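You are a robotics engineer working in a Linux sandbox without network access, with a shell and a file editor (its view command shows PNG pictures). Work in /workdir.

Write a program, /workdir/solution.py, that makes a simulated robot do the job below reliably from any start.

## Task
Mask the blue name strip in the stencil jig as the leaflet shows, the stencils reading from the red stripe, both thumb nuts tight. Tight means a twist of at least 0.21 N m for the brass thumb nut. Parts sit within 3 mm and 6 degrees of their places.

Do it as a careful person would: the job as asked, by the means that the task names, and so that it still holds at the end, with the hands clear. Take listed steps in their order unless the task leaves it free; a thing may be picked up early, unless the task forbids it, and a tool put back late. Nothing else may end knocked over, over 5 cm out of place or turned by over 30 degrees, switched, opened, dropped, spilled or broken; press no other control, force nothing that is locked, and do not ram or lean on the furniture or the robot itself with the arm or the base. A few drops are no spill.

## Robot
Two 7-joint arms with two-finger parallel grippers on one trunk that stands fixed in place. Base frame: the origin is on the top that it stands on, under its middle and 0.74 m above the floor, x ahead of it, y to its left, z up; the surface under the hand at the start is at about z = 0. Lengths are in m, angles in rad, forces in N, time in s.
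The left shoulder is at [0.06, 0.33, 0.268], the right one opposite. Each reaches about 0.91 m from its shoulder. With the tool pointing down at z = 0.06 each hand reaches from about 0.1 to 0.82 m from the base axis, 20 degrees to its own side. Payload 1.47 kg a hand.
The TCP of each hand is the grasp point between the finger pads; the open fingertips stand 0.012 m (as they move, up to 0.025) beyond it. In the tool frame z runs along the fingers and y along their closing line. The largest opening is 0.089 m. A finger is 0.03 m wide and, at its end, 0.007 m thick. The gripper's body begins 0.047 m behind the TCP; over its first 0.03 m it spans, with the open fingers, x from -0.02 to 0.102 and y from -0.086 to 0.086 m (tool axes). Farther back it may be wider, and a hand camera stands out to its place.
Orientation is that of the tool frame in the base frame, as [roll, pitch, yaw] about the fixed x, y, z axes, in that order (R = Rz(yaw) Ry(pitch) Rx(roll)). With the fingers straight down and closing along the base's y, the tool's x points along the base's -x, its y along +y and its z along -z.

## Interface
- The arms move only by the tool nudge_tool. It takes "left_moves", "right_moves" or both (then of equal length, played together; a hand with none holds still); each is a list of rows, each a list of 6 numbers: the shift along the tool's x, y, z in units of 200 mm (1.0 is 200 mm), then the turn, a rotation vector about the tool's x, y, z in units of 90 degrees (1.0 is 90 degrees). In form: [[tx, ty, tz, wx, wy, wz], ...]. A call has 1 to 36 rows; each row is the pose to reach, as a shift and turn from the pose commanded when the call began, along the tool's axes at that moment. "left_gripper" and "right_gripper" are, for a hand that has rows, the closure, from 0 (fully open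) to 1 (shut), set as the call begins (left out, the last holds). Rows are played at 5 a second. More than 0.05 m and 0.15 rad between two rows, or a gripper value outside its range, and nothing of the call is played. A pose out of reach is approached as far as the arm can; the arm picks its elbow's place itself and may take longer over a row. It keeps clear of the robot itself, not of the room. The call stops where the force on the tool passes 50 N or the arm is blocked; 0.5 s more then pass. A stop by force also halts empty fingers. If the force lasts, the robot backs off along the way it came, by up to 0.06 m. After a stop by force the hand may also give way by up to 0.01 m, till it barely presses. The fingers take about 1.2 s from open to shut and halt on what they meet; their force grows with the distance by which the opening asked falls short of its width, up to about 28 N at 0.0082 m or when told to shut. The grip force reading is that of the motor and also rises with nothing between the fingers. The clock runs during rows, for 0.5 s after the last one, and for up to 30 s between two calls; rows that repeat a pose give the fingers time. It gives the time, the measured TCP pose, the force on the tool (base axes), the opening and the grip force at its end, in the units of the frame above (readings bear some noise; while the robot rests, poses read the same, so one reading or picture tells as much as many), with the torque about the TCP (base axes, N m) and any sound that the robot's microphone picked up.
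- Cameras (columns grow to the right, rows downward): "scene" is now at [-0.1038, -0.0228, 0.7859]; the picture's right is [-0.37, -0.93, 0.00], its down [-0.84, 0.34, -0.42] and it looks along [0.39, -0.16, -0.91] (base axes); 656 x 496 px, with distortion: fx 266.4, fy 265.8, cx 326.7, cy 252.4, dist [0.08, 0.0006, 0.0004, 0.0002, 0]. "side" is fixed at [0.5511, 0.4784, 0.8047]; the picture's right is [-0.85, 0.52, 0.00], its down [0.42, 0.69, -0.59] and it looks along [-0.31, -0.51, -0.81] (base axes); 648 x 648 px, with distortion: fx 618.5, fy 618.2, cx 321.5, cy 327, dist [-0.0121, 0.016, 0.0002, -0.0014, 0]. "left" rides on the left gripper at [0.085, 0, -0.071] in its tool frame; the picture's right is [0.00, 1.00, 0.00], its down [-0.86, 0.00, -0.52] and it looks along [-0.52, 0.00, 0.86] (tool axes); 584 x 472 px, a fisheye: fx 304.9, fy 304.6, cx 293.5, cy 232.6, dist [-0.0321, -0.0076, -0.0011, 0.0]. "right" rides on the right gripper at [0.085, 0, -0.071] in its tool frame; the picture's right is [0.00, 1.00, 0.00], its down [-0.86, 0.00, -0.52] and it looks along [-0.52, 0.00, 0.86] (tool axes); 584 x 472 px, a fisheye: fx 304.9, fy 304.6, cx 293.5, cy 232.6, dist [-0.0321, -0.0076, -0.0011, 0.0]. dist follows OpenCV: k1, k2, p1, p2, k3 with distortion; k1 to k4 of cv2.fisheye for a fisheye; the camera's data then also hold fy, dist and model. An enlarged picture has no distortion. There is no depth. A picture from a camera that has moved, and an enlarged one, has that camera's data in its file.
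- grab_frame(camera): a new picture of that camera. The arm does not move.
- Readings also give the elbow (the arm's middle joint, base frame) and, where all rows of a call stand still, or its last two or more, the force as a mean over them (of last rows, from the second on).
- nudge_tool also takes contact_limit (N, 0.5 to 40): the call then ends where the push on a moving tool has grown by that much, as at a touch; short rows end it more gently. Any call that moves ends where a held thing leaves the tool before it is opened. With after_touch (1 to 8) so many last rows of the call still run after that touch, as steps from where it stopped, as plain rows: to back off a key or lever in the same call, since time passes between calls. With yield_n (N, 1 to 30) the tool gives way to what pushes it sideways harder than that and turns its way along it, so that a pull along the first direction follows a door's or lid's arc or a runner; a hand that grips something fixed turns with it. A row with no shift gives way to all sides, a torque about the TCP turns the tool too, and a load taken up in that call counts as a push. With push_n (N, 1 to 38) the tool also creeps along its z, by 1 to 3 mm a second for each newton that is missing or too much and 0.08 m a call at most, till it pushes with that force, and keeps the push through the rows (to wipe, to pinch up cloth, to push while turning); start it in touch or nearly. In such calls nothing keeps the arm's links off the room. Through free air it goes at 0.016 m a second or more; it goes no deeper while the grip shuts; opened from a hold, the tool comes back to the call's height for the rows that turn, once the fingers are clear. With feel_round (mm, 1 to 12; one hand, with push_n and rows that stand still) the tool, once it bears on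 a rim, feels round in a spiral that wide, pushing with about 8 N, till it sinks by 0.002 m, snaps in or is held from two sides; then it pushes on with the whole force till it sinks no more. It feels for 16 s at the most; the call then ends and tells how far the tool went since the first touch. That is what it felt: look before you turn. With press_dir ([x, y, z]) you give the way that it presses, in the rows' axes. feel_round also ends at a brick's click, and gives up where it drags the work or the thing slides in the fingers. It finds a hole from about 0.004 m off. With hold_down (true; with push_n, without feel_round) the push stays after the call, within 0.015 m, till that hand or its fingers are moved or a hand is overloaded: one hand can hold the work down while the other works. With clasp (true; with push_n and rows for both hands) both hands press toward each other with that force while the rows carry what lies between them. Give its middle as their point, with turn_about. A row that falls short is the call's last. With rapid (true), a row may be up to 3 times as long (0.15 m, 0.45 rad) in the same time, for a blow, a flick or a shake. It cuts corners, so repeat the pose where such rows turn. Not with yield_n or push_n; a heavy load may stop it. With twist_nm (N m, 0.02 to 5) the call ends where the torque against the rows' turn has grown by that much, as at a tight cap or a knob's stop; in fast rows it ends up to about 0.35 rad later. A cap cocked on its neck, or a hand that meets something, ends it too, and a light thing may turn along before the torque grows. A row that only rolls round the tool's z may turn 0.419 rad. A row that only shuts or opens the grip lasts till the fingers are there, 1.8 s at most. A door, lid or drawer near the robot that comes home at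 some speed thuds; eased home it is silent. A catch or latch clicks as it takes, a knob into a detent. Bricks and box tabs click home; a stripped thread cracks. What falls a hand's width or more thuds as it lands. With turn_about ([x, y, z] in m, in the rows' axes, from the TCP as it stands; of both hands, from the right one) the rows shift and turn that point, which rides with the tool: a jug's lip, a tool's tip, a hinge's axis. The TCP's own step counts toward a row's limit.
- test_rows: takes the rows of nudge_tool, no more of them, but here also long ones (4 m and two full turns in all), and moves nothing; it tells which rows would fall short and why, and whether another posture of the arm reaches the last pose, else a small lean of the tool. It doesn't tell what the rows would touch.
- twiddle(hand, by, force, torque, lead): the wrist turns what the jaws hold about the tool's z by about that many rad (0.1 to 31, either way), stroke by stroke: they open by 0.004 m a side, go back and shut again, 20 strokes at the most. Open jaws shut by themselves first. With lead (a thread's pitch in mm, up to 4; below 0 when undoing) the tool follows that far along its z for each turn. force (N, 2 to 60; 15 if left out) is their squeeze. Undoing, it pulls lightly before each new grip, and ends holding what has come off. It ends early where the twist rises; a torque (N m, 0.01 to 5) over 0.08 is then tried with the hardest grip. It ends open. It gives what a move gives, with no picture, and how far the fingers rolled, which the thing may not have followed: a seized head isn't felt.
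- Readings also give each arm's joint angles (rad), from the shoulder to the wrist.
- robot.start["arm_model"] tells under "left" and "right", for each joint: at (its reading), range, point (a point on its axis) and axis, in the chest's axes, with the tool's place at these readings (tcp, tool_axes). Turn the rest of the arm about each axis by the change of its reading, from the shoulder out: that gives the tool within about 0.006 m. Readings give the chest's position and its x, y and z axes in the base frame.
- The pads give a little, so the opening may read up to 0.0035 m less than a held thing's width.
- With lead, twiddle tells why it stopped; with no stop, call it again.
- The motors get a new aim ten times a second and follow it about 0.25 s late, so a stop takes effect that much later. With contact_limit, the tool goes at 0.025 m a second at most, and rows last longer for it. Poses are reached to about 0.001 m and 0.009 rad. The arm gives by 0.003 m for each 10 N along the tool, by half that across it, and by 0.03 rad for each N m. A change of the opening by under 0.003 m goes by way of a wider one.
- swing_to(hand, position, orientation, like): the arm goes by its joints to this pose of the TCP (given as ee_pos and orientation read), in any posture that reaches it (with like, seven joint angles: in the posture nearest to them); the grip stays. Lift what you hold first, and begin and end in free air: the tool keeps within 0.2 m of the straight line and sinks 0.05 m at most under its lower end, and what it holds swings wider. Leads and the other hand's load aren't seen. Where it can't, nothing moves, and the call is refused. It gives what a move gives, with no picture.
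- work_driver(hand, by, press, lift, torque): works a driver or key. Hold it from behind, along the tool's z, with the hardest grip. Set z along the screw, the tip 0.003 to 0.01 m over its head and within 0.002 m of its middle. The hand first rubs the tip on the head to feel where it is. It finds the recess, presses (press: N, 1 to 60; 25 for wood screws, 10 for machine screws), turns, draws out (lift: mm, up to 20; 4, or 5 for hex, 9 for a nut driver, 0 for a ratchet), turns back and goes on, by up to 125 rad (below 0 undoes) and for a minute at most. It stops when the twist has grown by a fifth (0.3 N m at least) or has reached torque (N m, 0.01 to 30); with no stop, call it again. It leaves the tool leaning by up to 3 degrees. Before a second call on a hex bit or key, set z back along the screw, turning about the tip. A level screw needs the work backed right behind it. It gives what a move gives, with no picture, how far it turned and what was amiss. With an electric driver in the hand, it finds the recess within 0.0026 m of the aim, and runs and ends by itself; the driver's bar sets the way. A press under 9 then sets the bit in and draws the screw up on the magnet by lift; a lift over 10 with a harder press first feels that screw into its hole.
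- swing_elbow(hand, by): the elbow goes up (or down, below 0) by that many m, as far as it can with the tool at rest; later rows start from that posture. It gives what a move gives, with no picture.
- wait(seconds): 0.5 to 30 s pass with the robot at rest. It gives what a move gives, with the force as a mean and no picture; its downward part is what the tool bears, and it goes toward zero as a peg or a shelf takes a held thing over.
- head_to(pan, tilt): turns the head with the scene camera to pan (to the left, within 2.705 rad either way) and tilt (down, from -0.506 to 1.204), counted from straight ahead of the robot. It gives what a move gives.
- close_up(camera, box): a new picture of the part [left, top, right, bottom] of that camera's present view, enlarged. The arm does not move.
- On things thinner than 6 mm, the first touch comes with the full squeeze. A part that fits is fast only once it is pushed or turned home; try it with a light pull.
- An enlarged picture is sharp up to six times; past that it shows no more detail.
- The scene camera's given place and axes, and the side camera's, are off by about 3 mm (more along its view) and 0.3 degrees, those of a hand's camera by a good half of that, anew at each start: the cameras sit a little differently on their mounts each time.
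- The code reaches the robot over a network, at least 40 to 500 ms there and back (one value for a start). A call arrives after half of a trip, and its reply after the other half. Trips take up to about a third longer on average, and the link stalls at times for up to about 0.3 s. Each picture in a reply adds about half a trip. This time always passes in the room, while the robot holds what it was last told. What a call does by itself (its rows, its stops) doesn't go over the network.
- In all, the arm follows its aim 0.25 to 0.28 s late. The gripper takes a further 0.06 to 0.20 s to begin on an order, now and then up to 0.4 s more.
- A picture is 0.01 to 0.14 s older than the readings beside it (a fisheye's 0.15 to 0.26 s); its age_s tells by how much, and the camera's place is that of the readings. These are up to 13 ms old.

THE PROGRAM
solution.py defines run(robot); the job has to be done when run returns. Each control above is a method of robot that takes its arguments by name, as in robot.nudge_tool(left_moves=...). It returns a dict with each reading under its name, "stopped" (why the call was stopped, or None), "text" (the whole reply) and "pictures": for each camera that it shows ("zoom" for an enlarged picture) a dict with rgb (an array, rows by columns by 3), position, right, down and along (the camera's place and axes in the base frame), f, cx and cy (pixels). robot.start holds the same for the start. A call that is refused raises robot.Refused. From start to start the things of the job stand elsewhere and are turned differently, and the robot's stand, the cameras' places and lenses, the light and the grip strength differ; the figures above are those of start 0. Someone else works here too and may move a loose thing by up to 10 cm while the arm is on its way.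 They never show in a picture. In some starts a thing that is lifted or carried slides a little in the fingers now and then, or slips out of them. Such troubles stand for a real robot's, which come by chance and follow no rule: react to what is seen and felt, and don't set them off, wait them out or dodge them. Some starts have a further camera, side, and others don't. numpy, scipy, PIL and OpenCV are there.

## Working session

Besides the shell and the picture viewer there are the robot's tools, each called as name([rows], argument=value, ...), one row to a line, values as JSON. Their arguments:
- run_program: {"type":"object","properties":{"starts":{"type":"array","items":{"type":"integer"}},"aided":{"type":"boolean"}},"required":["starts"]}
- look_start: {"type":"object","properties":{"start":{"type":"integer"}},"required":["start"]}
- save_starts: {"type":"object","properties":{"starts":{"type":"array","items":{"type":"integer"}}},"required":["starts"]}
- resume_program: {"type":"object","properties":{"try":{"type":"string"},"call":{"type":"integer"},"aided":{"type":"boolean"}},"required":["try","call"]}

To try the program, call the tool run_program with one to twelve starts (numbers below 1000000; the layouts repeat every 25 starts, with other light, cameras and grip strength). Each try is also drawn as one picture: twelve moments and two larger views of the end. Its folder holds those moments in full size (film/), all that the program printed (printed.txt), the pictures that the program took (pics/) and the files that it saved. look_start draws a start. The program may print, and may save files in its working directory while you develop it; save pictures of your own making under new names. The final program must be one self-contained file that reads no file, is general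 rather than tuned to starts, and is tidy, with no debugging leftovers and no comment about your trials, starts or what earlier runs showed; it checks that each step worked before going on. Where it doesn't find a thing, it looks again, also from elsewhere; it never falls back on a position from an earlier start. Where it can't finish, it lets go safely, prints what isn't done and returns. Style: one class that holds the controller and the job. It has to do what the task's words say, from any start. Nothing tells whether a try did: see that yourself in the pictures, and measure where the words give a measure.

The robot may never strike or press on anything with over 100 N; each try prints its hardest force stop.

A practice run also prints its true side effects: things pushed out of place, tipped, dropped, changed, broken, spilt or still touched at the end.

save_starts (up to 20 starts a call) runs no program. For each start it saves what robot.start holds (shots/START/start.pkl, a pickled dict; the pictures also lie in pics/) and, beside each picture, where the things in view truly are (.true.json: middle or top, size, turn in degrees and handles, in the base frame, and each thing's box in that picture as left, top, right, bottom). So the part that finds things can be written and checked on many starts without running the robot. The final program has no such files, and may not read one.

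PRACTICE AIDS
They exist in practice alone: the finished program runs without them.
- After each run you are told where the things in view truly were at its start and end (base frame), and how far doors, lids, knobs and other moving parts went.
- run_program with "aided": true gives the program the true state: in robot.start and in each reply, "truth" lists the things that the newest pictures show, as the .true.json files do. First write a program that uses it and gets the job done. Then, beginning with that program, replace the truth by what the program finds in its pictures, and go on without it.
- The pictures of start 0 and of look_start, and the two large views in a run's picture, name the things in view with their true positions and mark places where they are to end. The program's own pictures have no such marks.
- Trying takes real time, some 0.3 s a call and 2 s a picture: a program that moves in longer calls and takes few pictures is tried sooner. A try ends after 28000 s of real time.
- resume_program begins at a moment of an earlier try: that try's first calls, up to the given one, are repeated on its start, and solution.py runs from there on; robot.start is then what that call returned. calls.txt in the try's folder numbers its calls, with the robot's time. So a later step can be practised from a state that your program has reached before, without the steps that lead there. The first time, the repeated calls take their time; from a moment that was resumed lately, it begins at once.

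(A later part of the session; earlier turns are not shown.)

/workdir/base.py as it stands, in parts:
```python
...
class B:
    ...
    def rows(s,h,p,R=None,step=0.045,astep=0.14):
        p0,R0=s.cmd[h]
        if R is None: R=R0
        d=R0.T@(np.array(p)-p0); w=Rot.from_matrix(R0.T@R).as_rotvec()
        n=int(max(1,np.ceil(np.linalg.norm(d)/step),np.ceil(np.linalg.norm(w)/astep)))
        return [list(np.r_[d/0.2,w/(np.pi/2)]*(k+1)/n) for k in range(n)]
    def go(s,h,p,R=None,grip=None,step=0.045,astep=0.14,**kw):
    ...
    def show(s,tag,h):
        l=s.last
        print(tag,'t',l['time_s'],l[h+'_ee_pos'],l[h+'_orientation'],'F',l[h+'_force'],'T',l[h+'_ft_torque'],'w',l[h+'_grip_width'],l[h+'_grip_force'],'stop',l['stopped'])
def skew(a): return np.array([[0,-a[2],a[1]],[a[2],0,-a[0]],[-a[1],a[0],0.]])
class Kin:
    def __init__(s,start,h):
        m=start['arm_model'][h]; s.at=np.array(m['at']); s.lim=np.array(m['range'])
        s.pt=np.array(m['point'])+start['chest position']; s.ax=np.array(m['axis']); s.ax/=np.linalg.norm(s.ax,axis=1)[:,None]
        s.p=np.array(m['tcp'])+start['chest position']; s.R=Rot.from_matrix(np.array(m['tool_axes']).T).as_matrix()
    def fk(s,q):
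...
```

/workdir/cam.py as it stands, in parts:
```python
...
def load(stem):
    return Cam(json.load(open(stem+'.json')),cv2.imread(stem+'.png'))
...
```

```bash
mkdir -p /workdir/src && cd /workdir/src && cat > a_head.py <<'EOF'
"""Masks the blue name strip in the stencil jig, as the leaflet shows.

The strip goes between the pegs, six stencils go over it, the frame goes on the studs and two thumb nuts
clamp it.  Parts are found by colour and shape, then measured by fitting their edges in the hand cameras'
pictures: where they lie, again in the fingers, and once more after they are let go.

Poses are 4x4 matrices in the base frame, lengths are in metres.  The jig's frame has x in the reading
direction, y away from the red stripe and z up from the table.  A part's frame is at the middle of its box.
"""
import itertools
import time

import cv2
import numpy as np
from scipy.ndimage import map_coordinates
from scipy.sparse.csgraph import dijkstra
from scipy.spatial.transform import Rotation

HANDS = ("left", "right")

# The parts: half sizes, and the places where they belong in the jig's frame.
HALF = {"strip": (0.12, 0.022, 0.0095), "stencil": (0.0195, 0.0265, 0.01),
        "frame": (0.165, 0.04, 0.005), "nut": (0.015, 0.015, 0.0085)}
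LEAFLET = ("arrow", "one", "zero", "zero", "letter", "star")
SLOT_PITCH = 0.04
STUD_X = 0.146
STUD_TOP = 0.063
BOARD_TOP = 0.009
SEAT_Z = {"strip": 0.0305, "stencil": 0.033, "frame": 0.048, "nut": 0.0615}

# Fixed things round the jig, in its frame: (middle, half size, lean about x).
ROOM = [((0, 0, -0.1), (3, 3, 0.1), 0),                     # table
        ((0, 0.1, 0.0045), (0.37, 0.265, 0.0045), 0),       # work board
        ((0, 0.335, 0.087), (0.212, 0.103, 0.161), -0.524),  # leaflet
        ((0, 0.57, 0), (3, 0.2, 3), 0),                     # wall behind the leaflet
        ((0.89, 0, 0), (0.2, 3, 3), 0),                     # wall to the right
        ((0.32, -0.11, 0.013), (0.05, 0.006, 0.004), 0),    # the frame's rests
        ((0.32, 0.15, 0.013), (0.05, 0.006, 0.004), 0),
        ((0, 0, 0.011), (0.17, 0.055, 0.011), 0),           # jig plate
        ((0, 0, 0.008), (0.181, 0.066, 0.008), 0),          # corner blocks
        ((0, 0, 0.026), (0.129, 0.033, 0.004), 0),          # pegs and end bars
        ((-STUD_X, 0, 0.032), (0.011, 0.011, 0.011), 0),    # spacers
        ((STUD_X, 0, 0.032), (0.011, 0.011, 0.011), 0),
        ((-STUD_X, 0, 0.05), (0.004, 0.004, 0.013), 0),     # studs
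        ((STUD_X, 0, 0.05), (0.004, 0.004, 0.013), 0)]

# The head's pole between the arms, in the base frame: (middle, half size, lean about y).
POLE = [((0, 0, 0.025), (0.052, 0.052, 0.025), 0), ((-0.019, 0, 0.075), (0.091, 0.03, 0.035), 0),
        ((-0.085, 0, 0.41), (0.022, 0.022, 0.31), -0.245), ((-0.16, 0, 0.8), (0.12, 0.12, 0.12), 0)]

# Balls that cover the upright right arm, from its foot: (link, x, y, z, radius).  The left is its mirror.
LIMBS = np.array([
    (0, 0, 0, -0.01, 0.066), (0, 0, 0, 0.05, 0.053), (0, 0, 0, 0.095, 0.053), (0, 0, 0, 0.14, 0.053),
    (0, 0, 0, 0.185, 0.053), (1, 0, 0, 0.23, 0.053), (1, 0, 0, 0.268, 0.055), (1, 0, 0.045, 0.268, 0.052),
    (2, 0, 0.095, 0.268, 0.055), (2, 0, 0.105, 0.32, 0.047), (2, 0, 0.09, 0.375, 0.047),
    (2, 0, 0.035, 0.41, 0.05), (2, 0, 0, 0.45, 0.05), (3, 0.01, 0, 0.5, 0.05), (3, 0.0525, 0.03, 0.561, 0.05),
    (4, 0.0525, -0.05, 0.561, 0.05), (4, 0.025, -0.06, 0.615, 0.047), (4, -0.005, -0.04, 0.665, 0.047),
    (4, -0.025, 0, 0.715, 0.048), (5, -0.025, -0.01, 0.77, 0.046), (5, -0.02, -0.055, 0.81, 0.042),
    (5, -0.02, -0.065, 0.86, 0.04), (5, -0.025, -0.05, 0.9035, 0.044), (6, -0.025, 0, 0.9035, 0.045),
    (6, -0.025, 0.045, 0.9035, 0.045), (6, -0.07, 0.035, 0.9, 0.043), (6, -0.101, 0, 0.89, 0.045),
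    (6, -0.101, 0, 0.935, 0.043), (6, -0.101, 0, 0.975, 0.042)])

# The gripper, in the tool's frame.
OPENING = 0.089
PALM = np.array([(0, 0.022, -0.08, 0.036), (0, -0.022, -0.08, 0.036), (0, 0.014, -0.125, 0.043),
                 (0, -0.014, -0.125, 0.043), (0.092, 0, -0.08, 0.02), (0.062, 0, -0.103, 0.018),
                 (-0.038, 0, -0.1, 0.027)])
CAMERA_PLACE = np.array([0.085, 0, -0.07])
CAMERA_AXES = np.array([[0, -0.8558, -0.5173], [1, 0, 0], [0, -0.5173, 0.8558]])
EOF
cat > b_kin.py <<'EOF'


class StencilJob:
    """The controller of the two arms, and the job."""

    def __init__(self, robot):
        self.robot = robot
        self.state = robot.start
        self.arms = {hand: self.read_arm(hand) for hand in HANDS}
        self.aim = {hand: self.tool(hand) for hand in HANDS}
        self.mount = {hand: np.eye(4) for hand in HANDS}
        self.calibrated = set()
        self.held = {hand: None for hand in HANDS}
        self.jig = None
        self.loose = []
        self.seated = []

    # ------------------------------------------------------------------ geometry

    @staticmethod
    def pose(place=(0, 0, 0), turn=(0, 0, 0)):
        """A pose from a place and a rotation vector or matrix."""
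        result = np.eye(4)
        turn = np.asarray(turn, float)
        result[:3, :3] = turn if turn.ndim == 2 else cv2.Rodrigues(turn)[0]
        result[:3, 3] = place
        return result

    @staticmethod
    def apply(pose, points):
        return np.asarray(points) @ pose[:3, :3].T + pose[:3, 3]

    @staticmethod
    def between(first, second):
        """The shift and the rotation vector from one pose to another, in the axes of the first."""
        step = np.linalg.inv(first) @ second
        return np.r_[step[:3, 3], Rotation.from_matrix(step[:3, :3]).as_rotvec()]

    def raised(self, pose, height):
        return self.pose((0, 0, height)) @ pose

    def pointing_down(self, place, yaw, lean=0.0):
        """A tool pose with the camera on the side that yaw gives; lean turns the camera's view downward."""
        return self.pose(place, (0, 0, yaw)) @ self.pose(turn=(np.pi, 0, 0)) @ self.pose(turn=(0, lean, 0))

    # ------------------------------------------------------------------ kinematics

    def read_arm(self, hand):
        """The joints' twists, the tool and the covering balls of an arm, for all joints at zero."""
        start = self.robot.start
        model = start["arm_model"][hand]
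        chest = self.pose(start["chest position"], np.array(start["chest axes"], float).T)
        axes = np.array(model["axis"]) @ chest[:3, :3].T
        axes /= np.linalg.norm(axes, axis=1)[:, None]
        points = self.apply(chest, model["point"])
        back = np.eye(4)
        twists = np.zeros((7, 4, 4))
        for i in range(7):
            axis, point = back[:3, :3] @ axes[i], self.apply(back, points[i])
            twists[i, :3, :3] = np.cross(np.eye(3), axis)
            twists[i, :3, 3] = np.cross(point, axis)
            back = self.pose(point, -model["at"][i] * axis) @ self.pose(-point) @ back
        axes_now = Rotation.from_matrix(np.array(model["tool_axes"]).T).as_matrix()
        foot = points[0] * (1, 1, 0)
        side = 1 if hand == "right" else -1
        return {"twists": twists, "tool": back @ chest @ self.pose(model["tcp"], axes_now), "foot": foot,
                "side": side, "range": np.array(model["range"]), "balls": foot + LIMBS[:, 1:4] * (1, side, 1)}

    def links(self, hand, joints):
        """For each posture the poses of the eight links, and the tool's."""
        arm = self.arms[hand]
        angle = np.atleast_2d(joints)[:, :, None, None]
        steps = np.eye(4) + np.sin(angle) * arm["twists"] + (1 - np.cos(angle)) * (arm["twists"] @ arm["twists"])
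        frames = [np.broadcast_to(np.eye(4), (len(angle), 4, 4))]
        for i in range(7):
            frames.append(frames[-1] @ steps[:, i])
        return np.stack(frames, 1), frames[-1] @ arm["tool"]

    def converge(self, hand, targets, joints):
        """Damped least squares from the given postures; returns them and whether each reached its target."""
        arm = self.arms[hand]
        axes = arm["twists"][:, [2, 0, 1], [1, 2, 0]]
        points = np.cross(axes, arm["twists"][:, :3, 3])
        low, high = arm["range"][:, 0] + 0.08, arm["range"][:, 1] - 0.08
        for _ in range(30):
            frames, tools = self.links(hand, joints)
            turn = Rotation.from_matrix(targets[:, :3, :3] @ tools[:, :3, :3].transpose(0, 2, 1)).as_rotvec()
            error = np.c_[targets[:, :3, 3] - tools[:, :3, 3], 0.3 * turn]
            axis = np.einsum("njab,jb->nja", frames[:, :7, :3, :3], axes)
            point = np.einsum("njab,jb->nja", frames[:, :7, :3, :3], points) + frames[:, :7, :3, 3]
            jacobian = np.concatenate([np.cross(axis, tools[:, None, :3, 3] - point), 0.3 * axis], 2)
            jacobian[(joints <= low) | (joints >= high)] *= 0.1
            square = jacobian.transpose(0, 2, 1) @ jacobian + 1e-4 * np.eye(6)
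            step = (jacobian @ np.linalg.solve(square, error[:, :, None]))[:, :, 0]
            step /= np.maximum(1, np.abs(step).max(1) / 0.4)[:, None]
            joints = np.clip(joints + step, low, high)
        return joints, np.linalg.norm(error, axis=1) < 2e-4

    def postures(self, hand, targets):
        """Several postures for each tool pose, with the elbow in different places, and their costs."""
        arm = self.arms[hand]
        targets = np.array(targets)
        swivels = np.array([(0, 0.1), (0.7, 0.4), (-0.7, 0.4), (1.5, 0.6), (-1.5, 0.6), (0.9, -0.6), (-0.9, -0.6)])
        wrist = targets[:, :3, 3] - 0.2 * targets[:, :3, 2] - arm["foot"]
        seeds = np.zeros((len(targets), len(swivels), 7))
        seeds[..., 0] = arm["side"] * np.arctan2(wrist[:, 1:2], wrist[:, :1]) + swivels[:, 0]
        seeds[..., 1], seeds[..., 2], seeds[..., 3], seeds[..., 5] = swivels[:, 1], -swivels[:, 0], 2.0, 1.0
        seeds = seeds.reshape(-1, 7)
        goals = np.repeat(targets, len(swivels), 0)
        rest = self.links(hand, seeds)[1][:, :3, :3].transpose(0, 2, 1) @ goals[:, :3, :3]
        seeds[:, 6] = arm["side"] * np.arctan2(rest[:, 1, 0] - rest[:, 0, 1], rest[:, 0, 0] + rest[:, 1, 1])
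        joints, reached = self.converge(hand, goals, np.clip(seeds, -2.8, 2.8))
        room = np.minimum(joints - arm["range"][:, 0], arm["range"][:, 1] - joints)
        cost = (0.3 * np.abs(joints[:, 2]) + 0.3 * np.abs(joints[:, 4]) + 0.1 * np.abs(joints[:, 6])
                + 4 * np.maximum(0, 0.45 - room).sum(1) + 3 * np.maximum(0, 0.7 - joints[:, 3]))
        cost[~reached] = np.inf
        return joints.reshape(len(targets), -1, 7), cost.reshape(len(targets), -1)

    # ------------------------------------------------------------------ clearance

    @staticmethod
    def fingertip(width):
        """How far the fingertips stand beyond the tool's point at this opening."""
        return np.sqrt(0.055 ** 2 - (width / 2 - 0.009) ** 2) - 0.03

    def gripper_balls(self, width):
        tip, gap = self.fingertip(width), width / 2
        finger = [(x, gap + 0.0035, tip - 0.0035, 0.0038) for x in (-0.012, -0.004, 0.004, 0.012)]
        finger += [(x, gap + 0.006, tip - depth, 0.007) for x in (-0.009, 0, 0.009) for depth in (0.014, 0.027)]
        finger += [(0, gap + 0.014, tip - 0.047, 0.019), (0, gap + 0.021, -0.067, 0.021)]
        return np.vstack([finger, np.array(finger) * (1, -1, 1, 1), PALM])

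    def part_balls(self, kind, pose):
        half = np.array(HALF[kind])
        radius = half[2]
        spans = [np.linspace(radius - h, h - radius, int(h / 0.012) + 2) for h in half[:2]]
        points = self.apply(pose, [(x, y, 0) for x in spans[0] for y in spans[1][[0, -1]]])
        return np.c_[points, np.full(len(points), radius + 0.001)]

    def obstacles(self, skip=()):
        """Everything that stands still, as boxes: their inverse poses and half sizes."""
        boxes = [(self.pose(middle, (0, lean, 0)), half) for middle, half, lean in POLE]
        if self.jig is None:
            boxes.append((self.pose(), (3, 3, 0.1)))
        else:
            boxes += [(self.jig @ self.pose(middle, (lean, 0, 0)), half) for middle, half, lean in ROOM]
        boxes += [(part["pose"], HALF[part["kind"]]) for part in self.loose + self.seated
                  if not any(part is other for other in skip)]
        return np.linalg.inv([pose for pose, _ in boxes]), np.array([half for _, half in boxes])

    @staticmethod
    def gaps(centres, radii, boxes):
        """For each set of balls its least distance from the boxes."""
        inverse, half = boxes
        local = centres @ inverse[:, :3, :3].reshape(-1, 3).T + inverse[:, :3, 3].ravel()
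        outside = np.maximum(np.abs(local) - half.ravel(), 0).reshape(*centres.shape[:2], -1, 3)
        return (np.sqrt(np.einsum("...i,...i", outside, outside).min(2)) - radii).min(1)

    def tool_gaps(self, tools, balls, boxes):
        tools = np.asarray(tools)
        centres = balls[:, :3] @ tools[:, :3, :3].transpose(0, 2, 1) + tools[:, None, :3, 3]
        return self.gaps(centres, balls[:, 3], boxes)

    def arm_balls(self, hand, joints, hand_balls):
        """The middles of the balls that cover an arm in each posture, and their radii."""
        frames, tools = self.links(hand, joints)
        frames = frames[:, LIMBS[:, 0].astype(int)]
        limbs = np.einsum("nsab,sb->nsa", frames[..., :3, :3], self.arms[hand]["balls"]) + frames[..., :3, 3]
        ends = hand_balls[:, :3] @ tools[:, :3, :3].transpose(0, 2, 1) + tools[:, None, :3, 3]
        return np.concatenate([limbs, ends], 1), np.r_[LIMBS[:, 4], hand_balls[:, 3]]

    def carried_balls(self, hand):
        balls = self.gripper_balls(self.state[hand + "_grip_width"])
        part = self.held[hand]
        return balls if part is None else np.vstack([balls, self.part_balls(part["kind"], part["in_hand"])])

    def clearance(self, hand, joints, hand_balls, boxes, other_joints=None):
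        """For each posture the least gap to the room, to the other arm and to the arm's own lower links."""
        centres, radii = self.arm_balls(hand, joints, hand_balls)
        link = np.r_[LIMBS[:, 0], np.full(len(hand_balls), 8)]
        padded = radii + np.where(link < 8, 0.012, 0)
        gap = self.gaps(centres[:, link >= 2], padded[link >= 2], boxes)
        other = HANDS[hand == "left"]
        others, other_radii = self.arm_balls(other, self.joints(other) if other_joints is None else other_joints,
                                             self.carried_balls(other))
        for mine, theirs, size in ((link >= 2, others, other_radii + 0.008),
                                   (link >= 6, centres[:, link <= 2], radii[link <= 2] - 0.004)):
            square = ((centres[:, mine] ** 2).sum(2)[:, :, None] + (theirs ** 2).sum(2)[:, None]
                      - 2 * centres[:, mine] @ theirs.transpose(0, 2, 1))
            gap = np.minimum(gap, (np.sqrt(np.abs(square)) - size - padded[mine, None]).min((1, 2)))
        return gap
EOF
cat > c_motion.py <<'EOF'

    # ------------------------------------------------------------------ motion

    def tool(self, hand):
        turn = Rotation.from_euler("xyz", self.state[hand + "_orientation"]).as_matrix()
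        return self.pose(self.state[hand + "_ee_pos"], turn)

    def joints(self, hand):
        return np.array(self.state[hand + "_joint angles"], float)

    @staticmethod
    def steps(first, second):
        """Postures along the straight way in joint space."""
        count = int(np.abs(second - first) @ (0.6, 0.6, 0.4, 0.4, 0.25, 0.25, 0.15) / 0.03) + 3
        return np.linspace(first, second, count)

    def route(self, hand, goal):
        """Postures through which the arm reaches the goal without touching anything, or None."""
        start, balls, boxes = self.joints(hand), self.carried_balls(hand), self.obstacles()
        ends = np.array([start, goal])
        near_ends = np.minimum(self.clearance(hand, ends, balls, boxes) - 0.002, 0.012)

        def free(first, second):
            way = self.steps(first, second)
            distance = np.abs(way[:, None] - ends).max(2)
            needed = np.minimum((near_ends + 0.04 * distance).min(1), 0.012)
            return (self.clearance(hand, way, balls, boxes) >= needed).all()

        if free(start, goal):
            return [goal]
        lifted = [self.raised(tool, height) for tool in self.links(hand, ends)[1] for height in (0.05, 0.12, 0.25)]
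        above, reached = self.converge(hand, np.array(lifted), np.repeat(ends, 3, 0))
        folded = [(turn, shoulder, 0, elbow, 0, np.pi - shoulder - elbow, wrist)
                  for turn in (start[0], (start[0] + goal[0]) / 2, goal[0], 0.0)
                  for shoulder, elbow in ((-0.9, 2.6), (-0.6, 2.0), (-0.2, 2.3), (-0.3, 1.4), (0.1, 1.8), (0.2, 1.1))
                  for wrist in (start[6], (start[6] + goal[6]) / 2, goal[6])]
        vias = np.vstack([above[reached], folded])
        nodes = np.vstack([ends, vias[self.clearance(hand, vias, balls, boxes) > 0.012]])
        lengths = np.linalg.norm((nodes[:, None] - nodes) * (1, 1, 1, 1, 0.6, 0.6, 0.4), axis=2) + 0.3
        lengths[0, 1] = lengths[1, 0] = 0
        checked = set()
        for _ in range(400):
            before = dijkstra(lengths, indices=1, return_predecessors=True)[1]
            if before[0] < 0:
                return None
            path = [0]
            while path[-1] != 1:
                path.append(before[path[-1]])
            for a, b in zip(path, path[1:]):
                if (a, b) not in checked and not free(nodes[a], nodes[b]):
                    lengths[a, b] = lengths[b, a] = 0
                    break
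                checked.add((a, b))
            else:
                return list(nodes[path[1:]])
        return None

    def swing(self, hand, goal):
        """Goes straight in joint space, in pieces over which the tool stays near a straight line."""
        way = self.steps(self.joints(hand), goal)
        tools = self.links(hand, way)[1]
        places = tools[:, :3, 3]
        bow = np.linalg.norm(places - np.linspace(places[0], places[-1], len(way)), axis=1).max()
        if bow > 0.14 or places[:, 2].min() < min(places[0, 2], places[-1, 2]) - 0.03:
            return self.swing(hand, way[len(way) // 2]) and self.swing(hand, goal)
        try:
            self.state = self.robot.swing_to(
                hand=hand, position=places[-1].tolist(), like=goal.tolist(),
                orientation=Rotation.from_matrix(tools[-1, :3, :3]).as_euler("xyz").tolist())
        except self.robot.Refused:
            return False
        return self.arrived(hand, tools[-1])

    def arrived(self, hand, target):
        """Tells whether the last move reached its target, and notes where the arm now aims."""
        error = self.between(self.tool(hand), target)
        there = not self.state["stopped"] and np.linalg.norm(error[:3]) < 0.004 and np.linalg.norm(error[3:]) < 0.04
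        self.aim[hand] = target if there else self.tool(hand)
        return there

    def travel(self, hand, goal):
        path = self.route(hand, goal)
        return path is not None and all(self.swing(hand, joints) for joints in path)

    def nudge(self, hand, poses, **options):
        """Plays tool poses as rows."""
        units = np.repeat([0.2, np.pi / 2], 3)
        options[hand + "_moves"] = [(self.between(self.aim[hand], pose) / units).tolist() for pose in poses]
        self.state = self.robot.nudge_tool(**options)
        return self.arrived(hand, poses[-1])

    def glide(self, hand, target, stride=0.025, **options):
        """Moves the tool along a straight line; false where a touch or the arm's reach ended the move."""
        whole = self.between(self.aim[hand], target)
        count = int(max(np.linalg.norm(whole[:3]) / stride, np.linalg.norm(whole[3:]) / 0.1)) + 1
        poses = [self.aim[hand] @ self.pose(*np.split(whole * (i + 1) / count, 2)) for i in range(count)]
        return all(self.nudge(hand, poses[i:i + 36], **options) for i in range(0, count, 36))

    def set_opening(self, hand, width):
        closure = float(np.clip(1 - width / OPENING, 0, 1))
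        self.nudge(hand, [self.aim[hand]] * 2, **{hand + "_gripper": closure})

    def rest_posture(self, hand):
        """A folded posture, turned outward, in which an arm is out of the other's way."""
        options = np.array([(-turn, -0.7, 0, 2.2, 0, np.pi - 1.5, 0) for turn in (1.6, 2.0, 2.4, 1.2, 0.8)])
        other = HANDS[hand == "left"]
        gaps = self.clearance(hand, options, self.gripper_balls(OPENING), self.obstacles(), options[0])
        return options[np.argmax(np.minimum(gaps, 0.04))]

    def make_way(self, hand):
        """Parks the other arm."""
        other = HANDS[hand == "left"]
        rest = self.rest_posture(other)
        return np.abs(self.joints(other) - rest)[:6].max() < 0.1 or self.travel(other, rest)
EOF
cat > /workdir/mock.py <<'EOF'
import pickle,numpy as np,sys,glob,json
from scipy.spatial.transform import Rotation as Rot
def build(parts=None):
    src=''.join(open(f).read() for f in sorted(glob.glob('/workdir/src/[a-y]_*.py')))
    g={}; exec(compile(src,'sol','exec'),g); open('/workdir/v/sol.py','w').write(src); return g
class Refused(Exception): pass
class Mock:
    Refused=Refused
    def __init__(s,n): s.start=pickle.load(open(f'/workdir/shots/{n%25}/start.pkl','rb'))
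EOF
cd /workdir && cat > t1.py <<'EOF'
from mock import *
import time
np.set_printoptions(precision=3,suppress=True,linewidth=150)
g=build(); J=g['StencilJob'](Mock(3))
for h in('left','right'):
    print(J.between(J.links(h,J.joints(h))[1][0],J.tool(h))*1000)
    print(J.arms[h]['tool'], J.arms[h]['twists'][:, [2, 0, 1], [1, 2, 0]])
    T=[J.pointing_down((0.37,-0.1,0.05),y) for y in np.arange(0,6.2,0.5)]
    t=time.time(); q,c=J.postures(h,T); print(time.time()-t); print(c); print(q[np.arange(len(T)),c.argmin(1)])
    J.jig=J.pose((0.372,-0.01,0),(0,0,-np.pi/2))
    t=time.time(); print(J.clearance(h,q.reshape(-1,7),J.gripper_balls(0.06),J.obstacles())[:14],time.time()-t)
    r=J.rest_posture(h); print(r,J.links(h,r)[1][0]); t=time.time(); print(J.route(h,r),time.time()-t)
EOF
python3 t1.py
```

```text
[-0.134  0.4   -0.533 -0.796 -1.134  1.347]
[[-1.     0.    -0.    -0.041]
 [-0.    -1.     0.     0.33 ]
 [-0.     0.     1.     1.15 ]
 [ 0.     0.     0.     1.   ]] [[ 0.  0. -1.]
 [-0.  1.  0.]
 [ 0.  0. -1.]
 [-0.  1.  0.]
 [ 0.  0. -1.]
 [-0.  1. -0.]
 [ 0. -0. -1.]]
0.02242445945739746
[[0.095 0.334 0.384 0.455 0.531 0.496 0.582]
 [0.145 0.384 0.434 0.505 0.581 0.546 0.632]
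 [0.195 0.434 0.484 0.555 0.631 0.596 0.682]
 [0.245 0.484 0.899 0.605 1.582 0.646 1.819]
 [1.653 0.848 1.809 0.668 1.809 0.709 1.145]
 [1.216 1.924 0.528 1.924 0.649 1.924 0.685]
 [0.234 0.523 0.473 1.141 0.594 1.38  0.635]
 [0.184 0.473 0.423 0.621 0.544 0.672 0.585]
 [0.134 0.423 0.373 0.571 0.494 0.622 0.535]
 [0.084 0.373 0.323 0.521 0.444 0.572 0.485]
 [0.034 0.323 0.273 0.471 0.403 0.522 0.454]
 [0.016 0.273 0.306 0.421 0.453 0.472 0.504]
 [0.066 0.306 0.356 0.426 0.503 0.468 0.554]]
[[ 0.946  0.448  0.     1.994 -0.     0.699  0.946]
 [ 0.946  0.448  0.     1.994 -0.     0.699  1.446]
 [ 0.946  0.448  0.     1.994 -0.     0.699  1.946]
 [ 0.946  0.448  0.     1.994 -0.     0.699  2.445]
 [ 1.667  0.612 -0.784  1.964  0.594  0.81   2.546]
 [ 0.452  0.514  0.526  1.982 -0.374  0.741 -2.582]
 [ 0.946  0.448  0.     1.995 -0.     0.699 -2.338]
 [ 0.946  0.448  0.     1.995 -0.     0.699 -1.838]
 [ 0.946  0.448  0.     1.995 -0.     0.699 -1.338]
 [ 0.946  0.448  0.     1.995 -0.     0.699 -0.837]
 [ 0.946  0.448  0.     1.995 -0.     0.699 -0.337]
 [ 0.946  0.448  0.     1.994 -0.     0.699  0.163]
 [ 0.946  0.448  0.     1.994 -0.     0.699  0.663]]
[-0.034 -0.034 -0.034 -0.034 -0.034 -0.034 -0.034 -0.034 -0.034 -0.034 -0.034 -0.034 -0.034 -0.034] 0.015656471252441406
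[-1.6   -0.7    0.     2.2    0.     1.642  0.   ] [[-0.03   1.    -0.     0.052]
 [ 1.     0.03   0.     0.593]
 [ 0.    -0.    -1.     0.381]
 [ 0.     0.     0.     1.   ]]
[array([-1.6  , -0.7  ,  0.   ,  2.2  ,  0.   ,  1.642,  0.   ])] 0.0037696361541748047
[ 0.026  0.385 -0.062 -0.474 -0.564  0.603]
[[-1.     0.001 -0.    -0.041]
 [-0.001 -1.     0.    -0.33 ]
 [-0.     0.     1.     1.15 ]
 [ 0.     0.     0.     1.   ]] [[ 0.     0.     1.   ]
 [-0.     1.     0.   ]
 [ 0.    -0.     1.   ]
 [-0.001  1.    -0.   ]
 [ 0.     0.     1.   ]
 [-0.001  1.    -0.   ]
 [-0.     0.     1.   ]]
0.022421598434448242
[[0.064 0.303 0.321 0.463 0.507 0.384 0.412]
 [0.014 0.253 0.271 0.429 0.457 0.335 0.362]
 [0.036 0.294 0.275 0.479 0.435 0.385 0.356]
 [0.086 0.344 0.325 0.529 0.485 0.435 0.406]
 [0.136 0.394 0.375 0.579 0.535 0.485 0.456]
 [0.186 0.444 0.425 0.629 0.585 0.535 0.506]
 [0.236 0.494 0.475 0.679 0.635 0.585 0.556]
 [1.313 1.931 1.182 2.066 0.761 2.066 1.07 ]
 [1.563 1.429 1.935 0.957 1.935 1.263 1.935]
 [0.242 0.481 0.5   0.641 0.832 0.562 0.591]
 [0.192 0.431 0.45  0.591 0.635 0.512 0.541]
 [0.142 0.381 0.4   0.541 0.585 0.462 0.49 ]
 [0.092 0.331 0.35  0.491 0.535 0.412 0.44 ]]
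[[ 0.638  0.072 -0.     2.553 -0.     0.517  0.638]
 [ 0.638  0.072 -0.     2.553 -0.     0.517  0.138]
 [ 0.638  0.072 -0.     2.553 -0.     0.517 -0.362]
 [ 0.638  0.072 -0.     2.553 -0.     0.517 -0.862]
 [ 0.638  0.072 -0.     2.553 -0.     0.517 -1.361]
 [ 0.638  0.072 -0.     2.553 -0.     0.517 -1.861]
 [ 0.638  0.072 -0.     2.553 -0.     0.517 -2.361]
 [-0.537  0.186  1.139  2.543 -0.33   0.545 -2.619]
 [ 1.841  0.197 -1.164  2.542  0.352  0.549  2.663]
 [ 0.638  0.072 -0.     2.553 -0.     0.517  2.422]
 [ 0.638  0.072 -0.     2.553 -0.     0.517  1.922]
 [ 0.638  0.072 -0.     2.553 -0.     0.517  1.422]
 [ 0.638  0.072 -0.     2.553 -0.     0.517  0.922]]
[-0.004 -0.004 -0.004 -0.004 -0.004 -0.004 -0.004 -0.001 -0.001 -0.001 -0.001 -0.001 -0.001 -0.001] 0.007184743881225586
[-2.4   -0.7    0.     2.2    0.     1.642  0.   ] [[-0.737 -0.676 -0.    -0.134]
 [-0.676  0.737  0.    -0.508]
 [ 0.     0.    -1.     0.381]
 [ 0.     0.     0.     1.   ]]
[array([-1.006, -0.9  ,  0.   ,  2.6  ,  0.   ,  1.442, -1.341]), array([-2.4  , -0.7  ,  0.   ,  2.2  ,  0.   ,  1.642,  0.   ])] 0.14005064964294434
```

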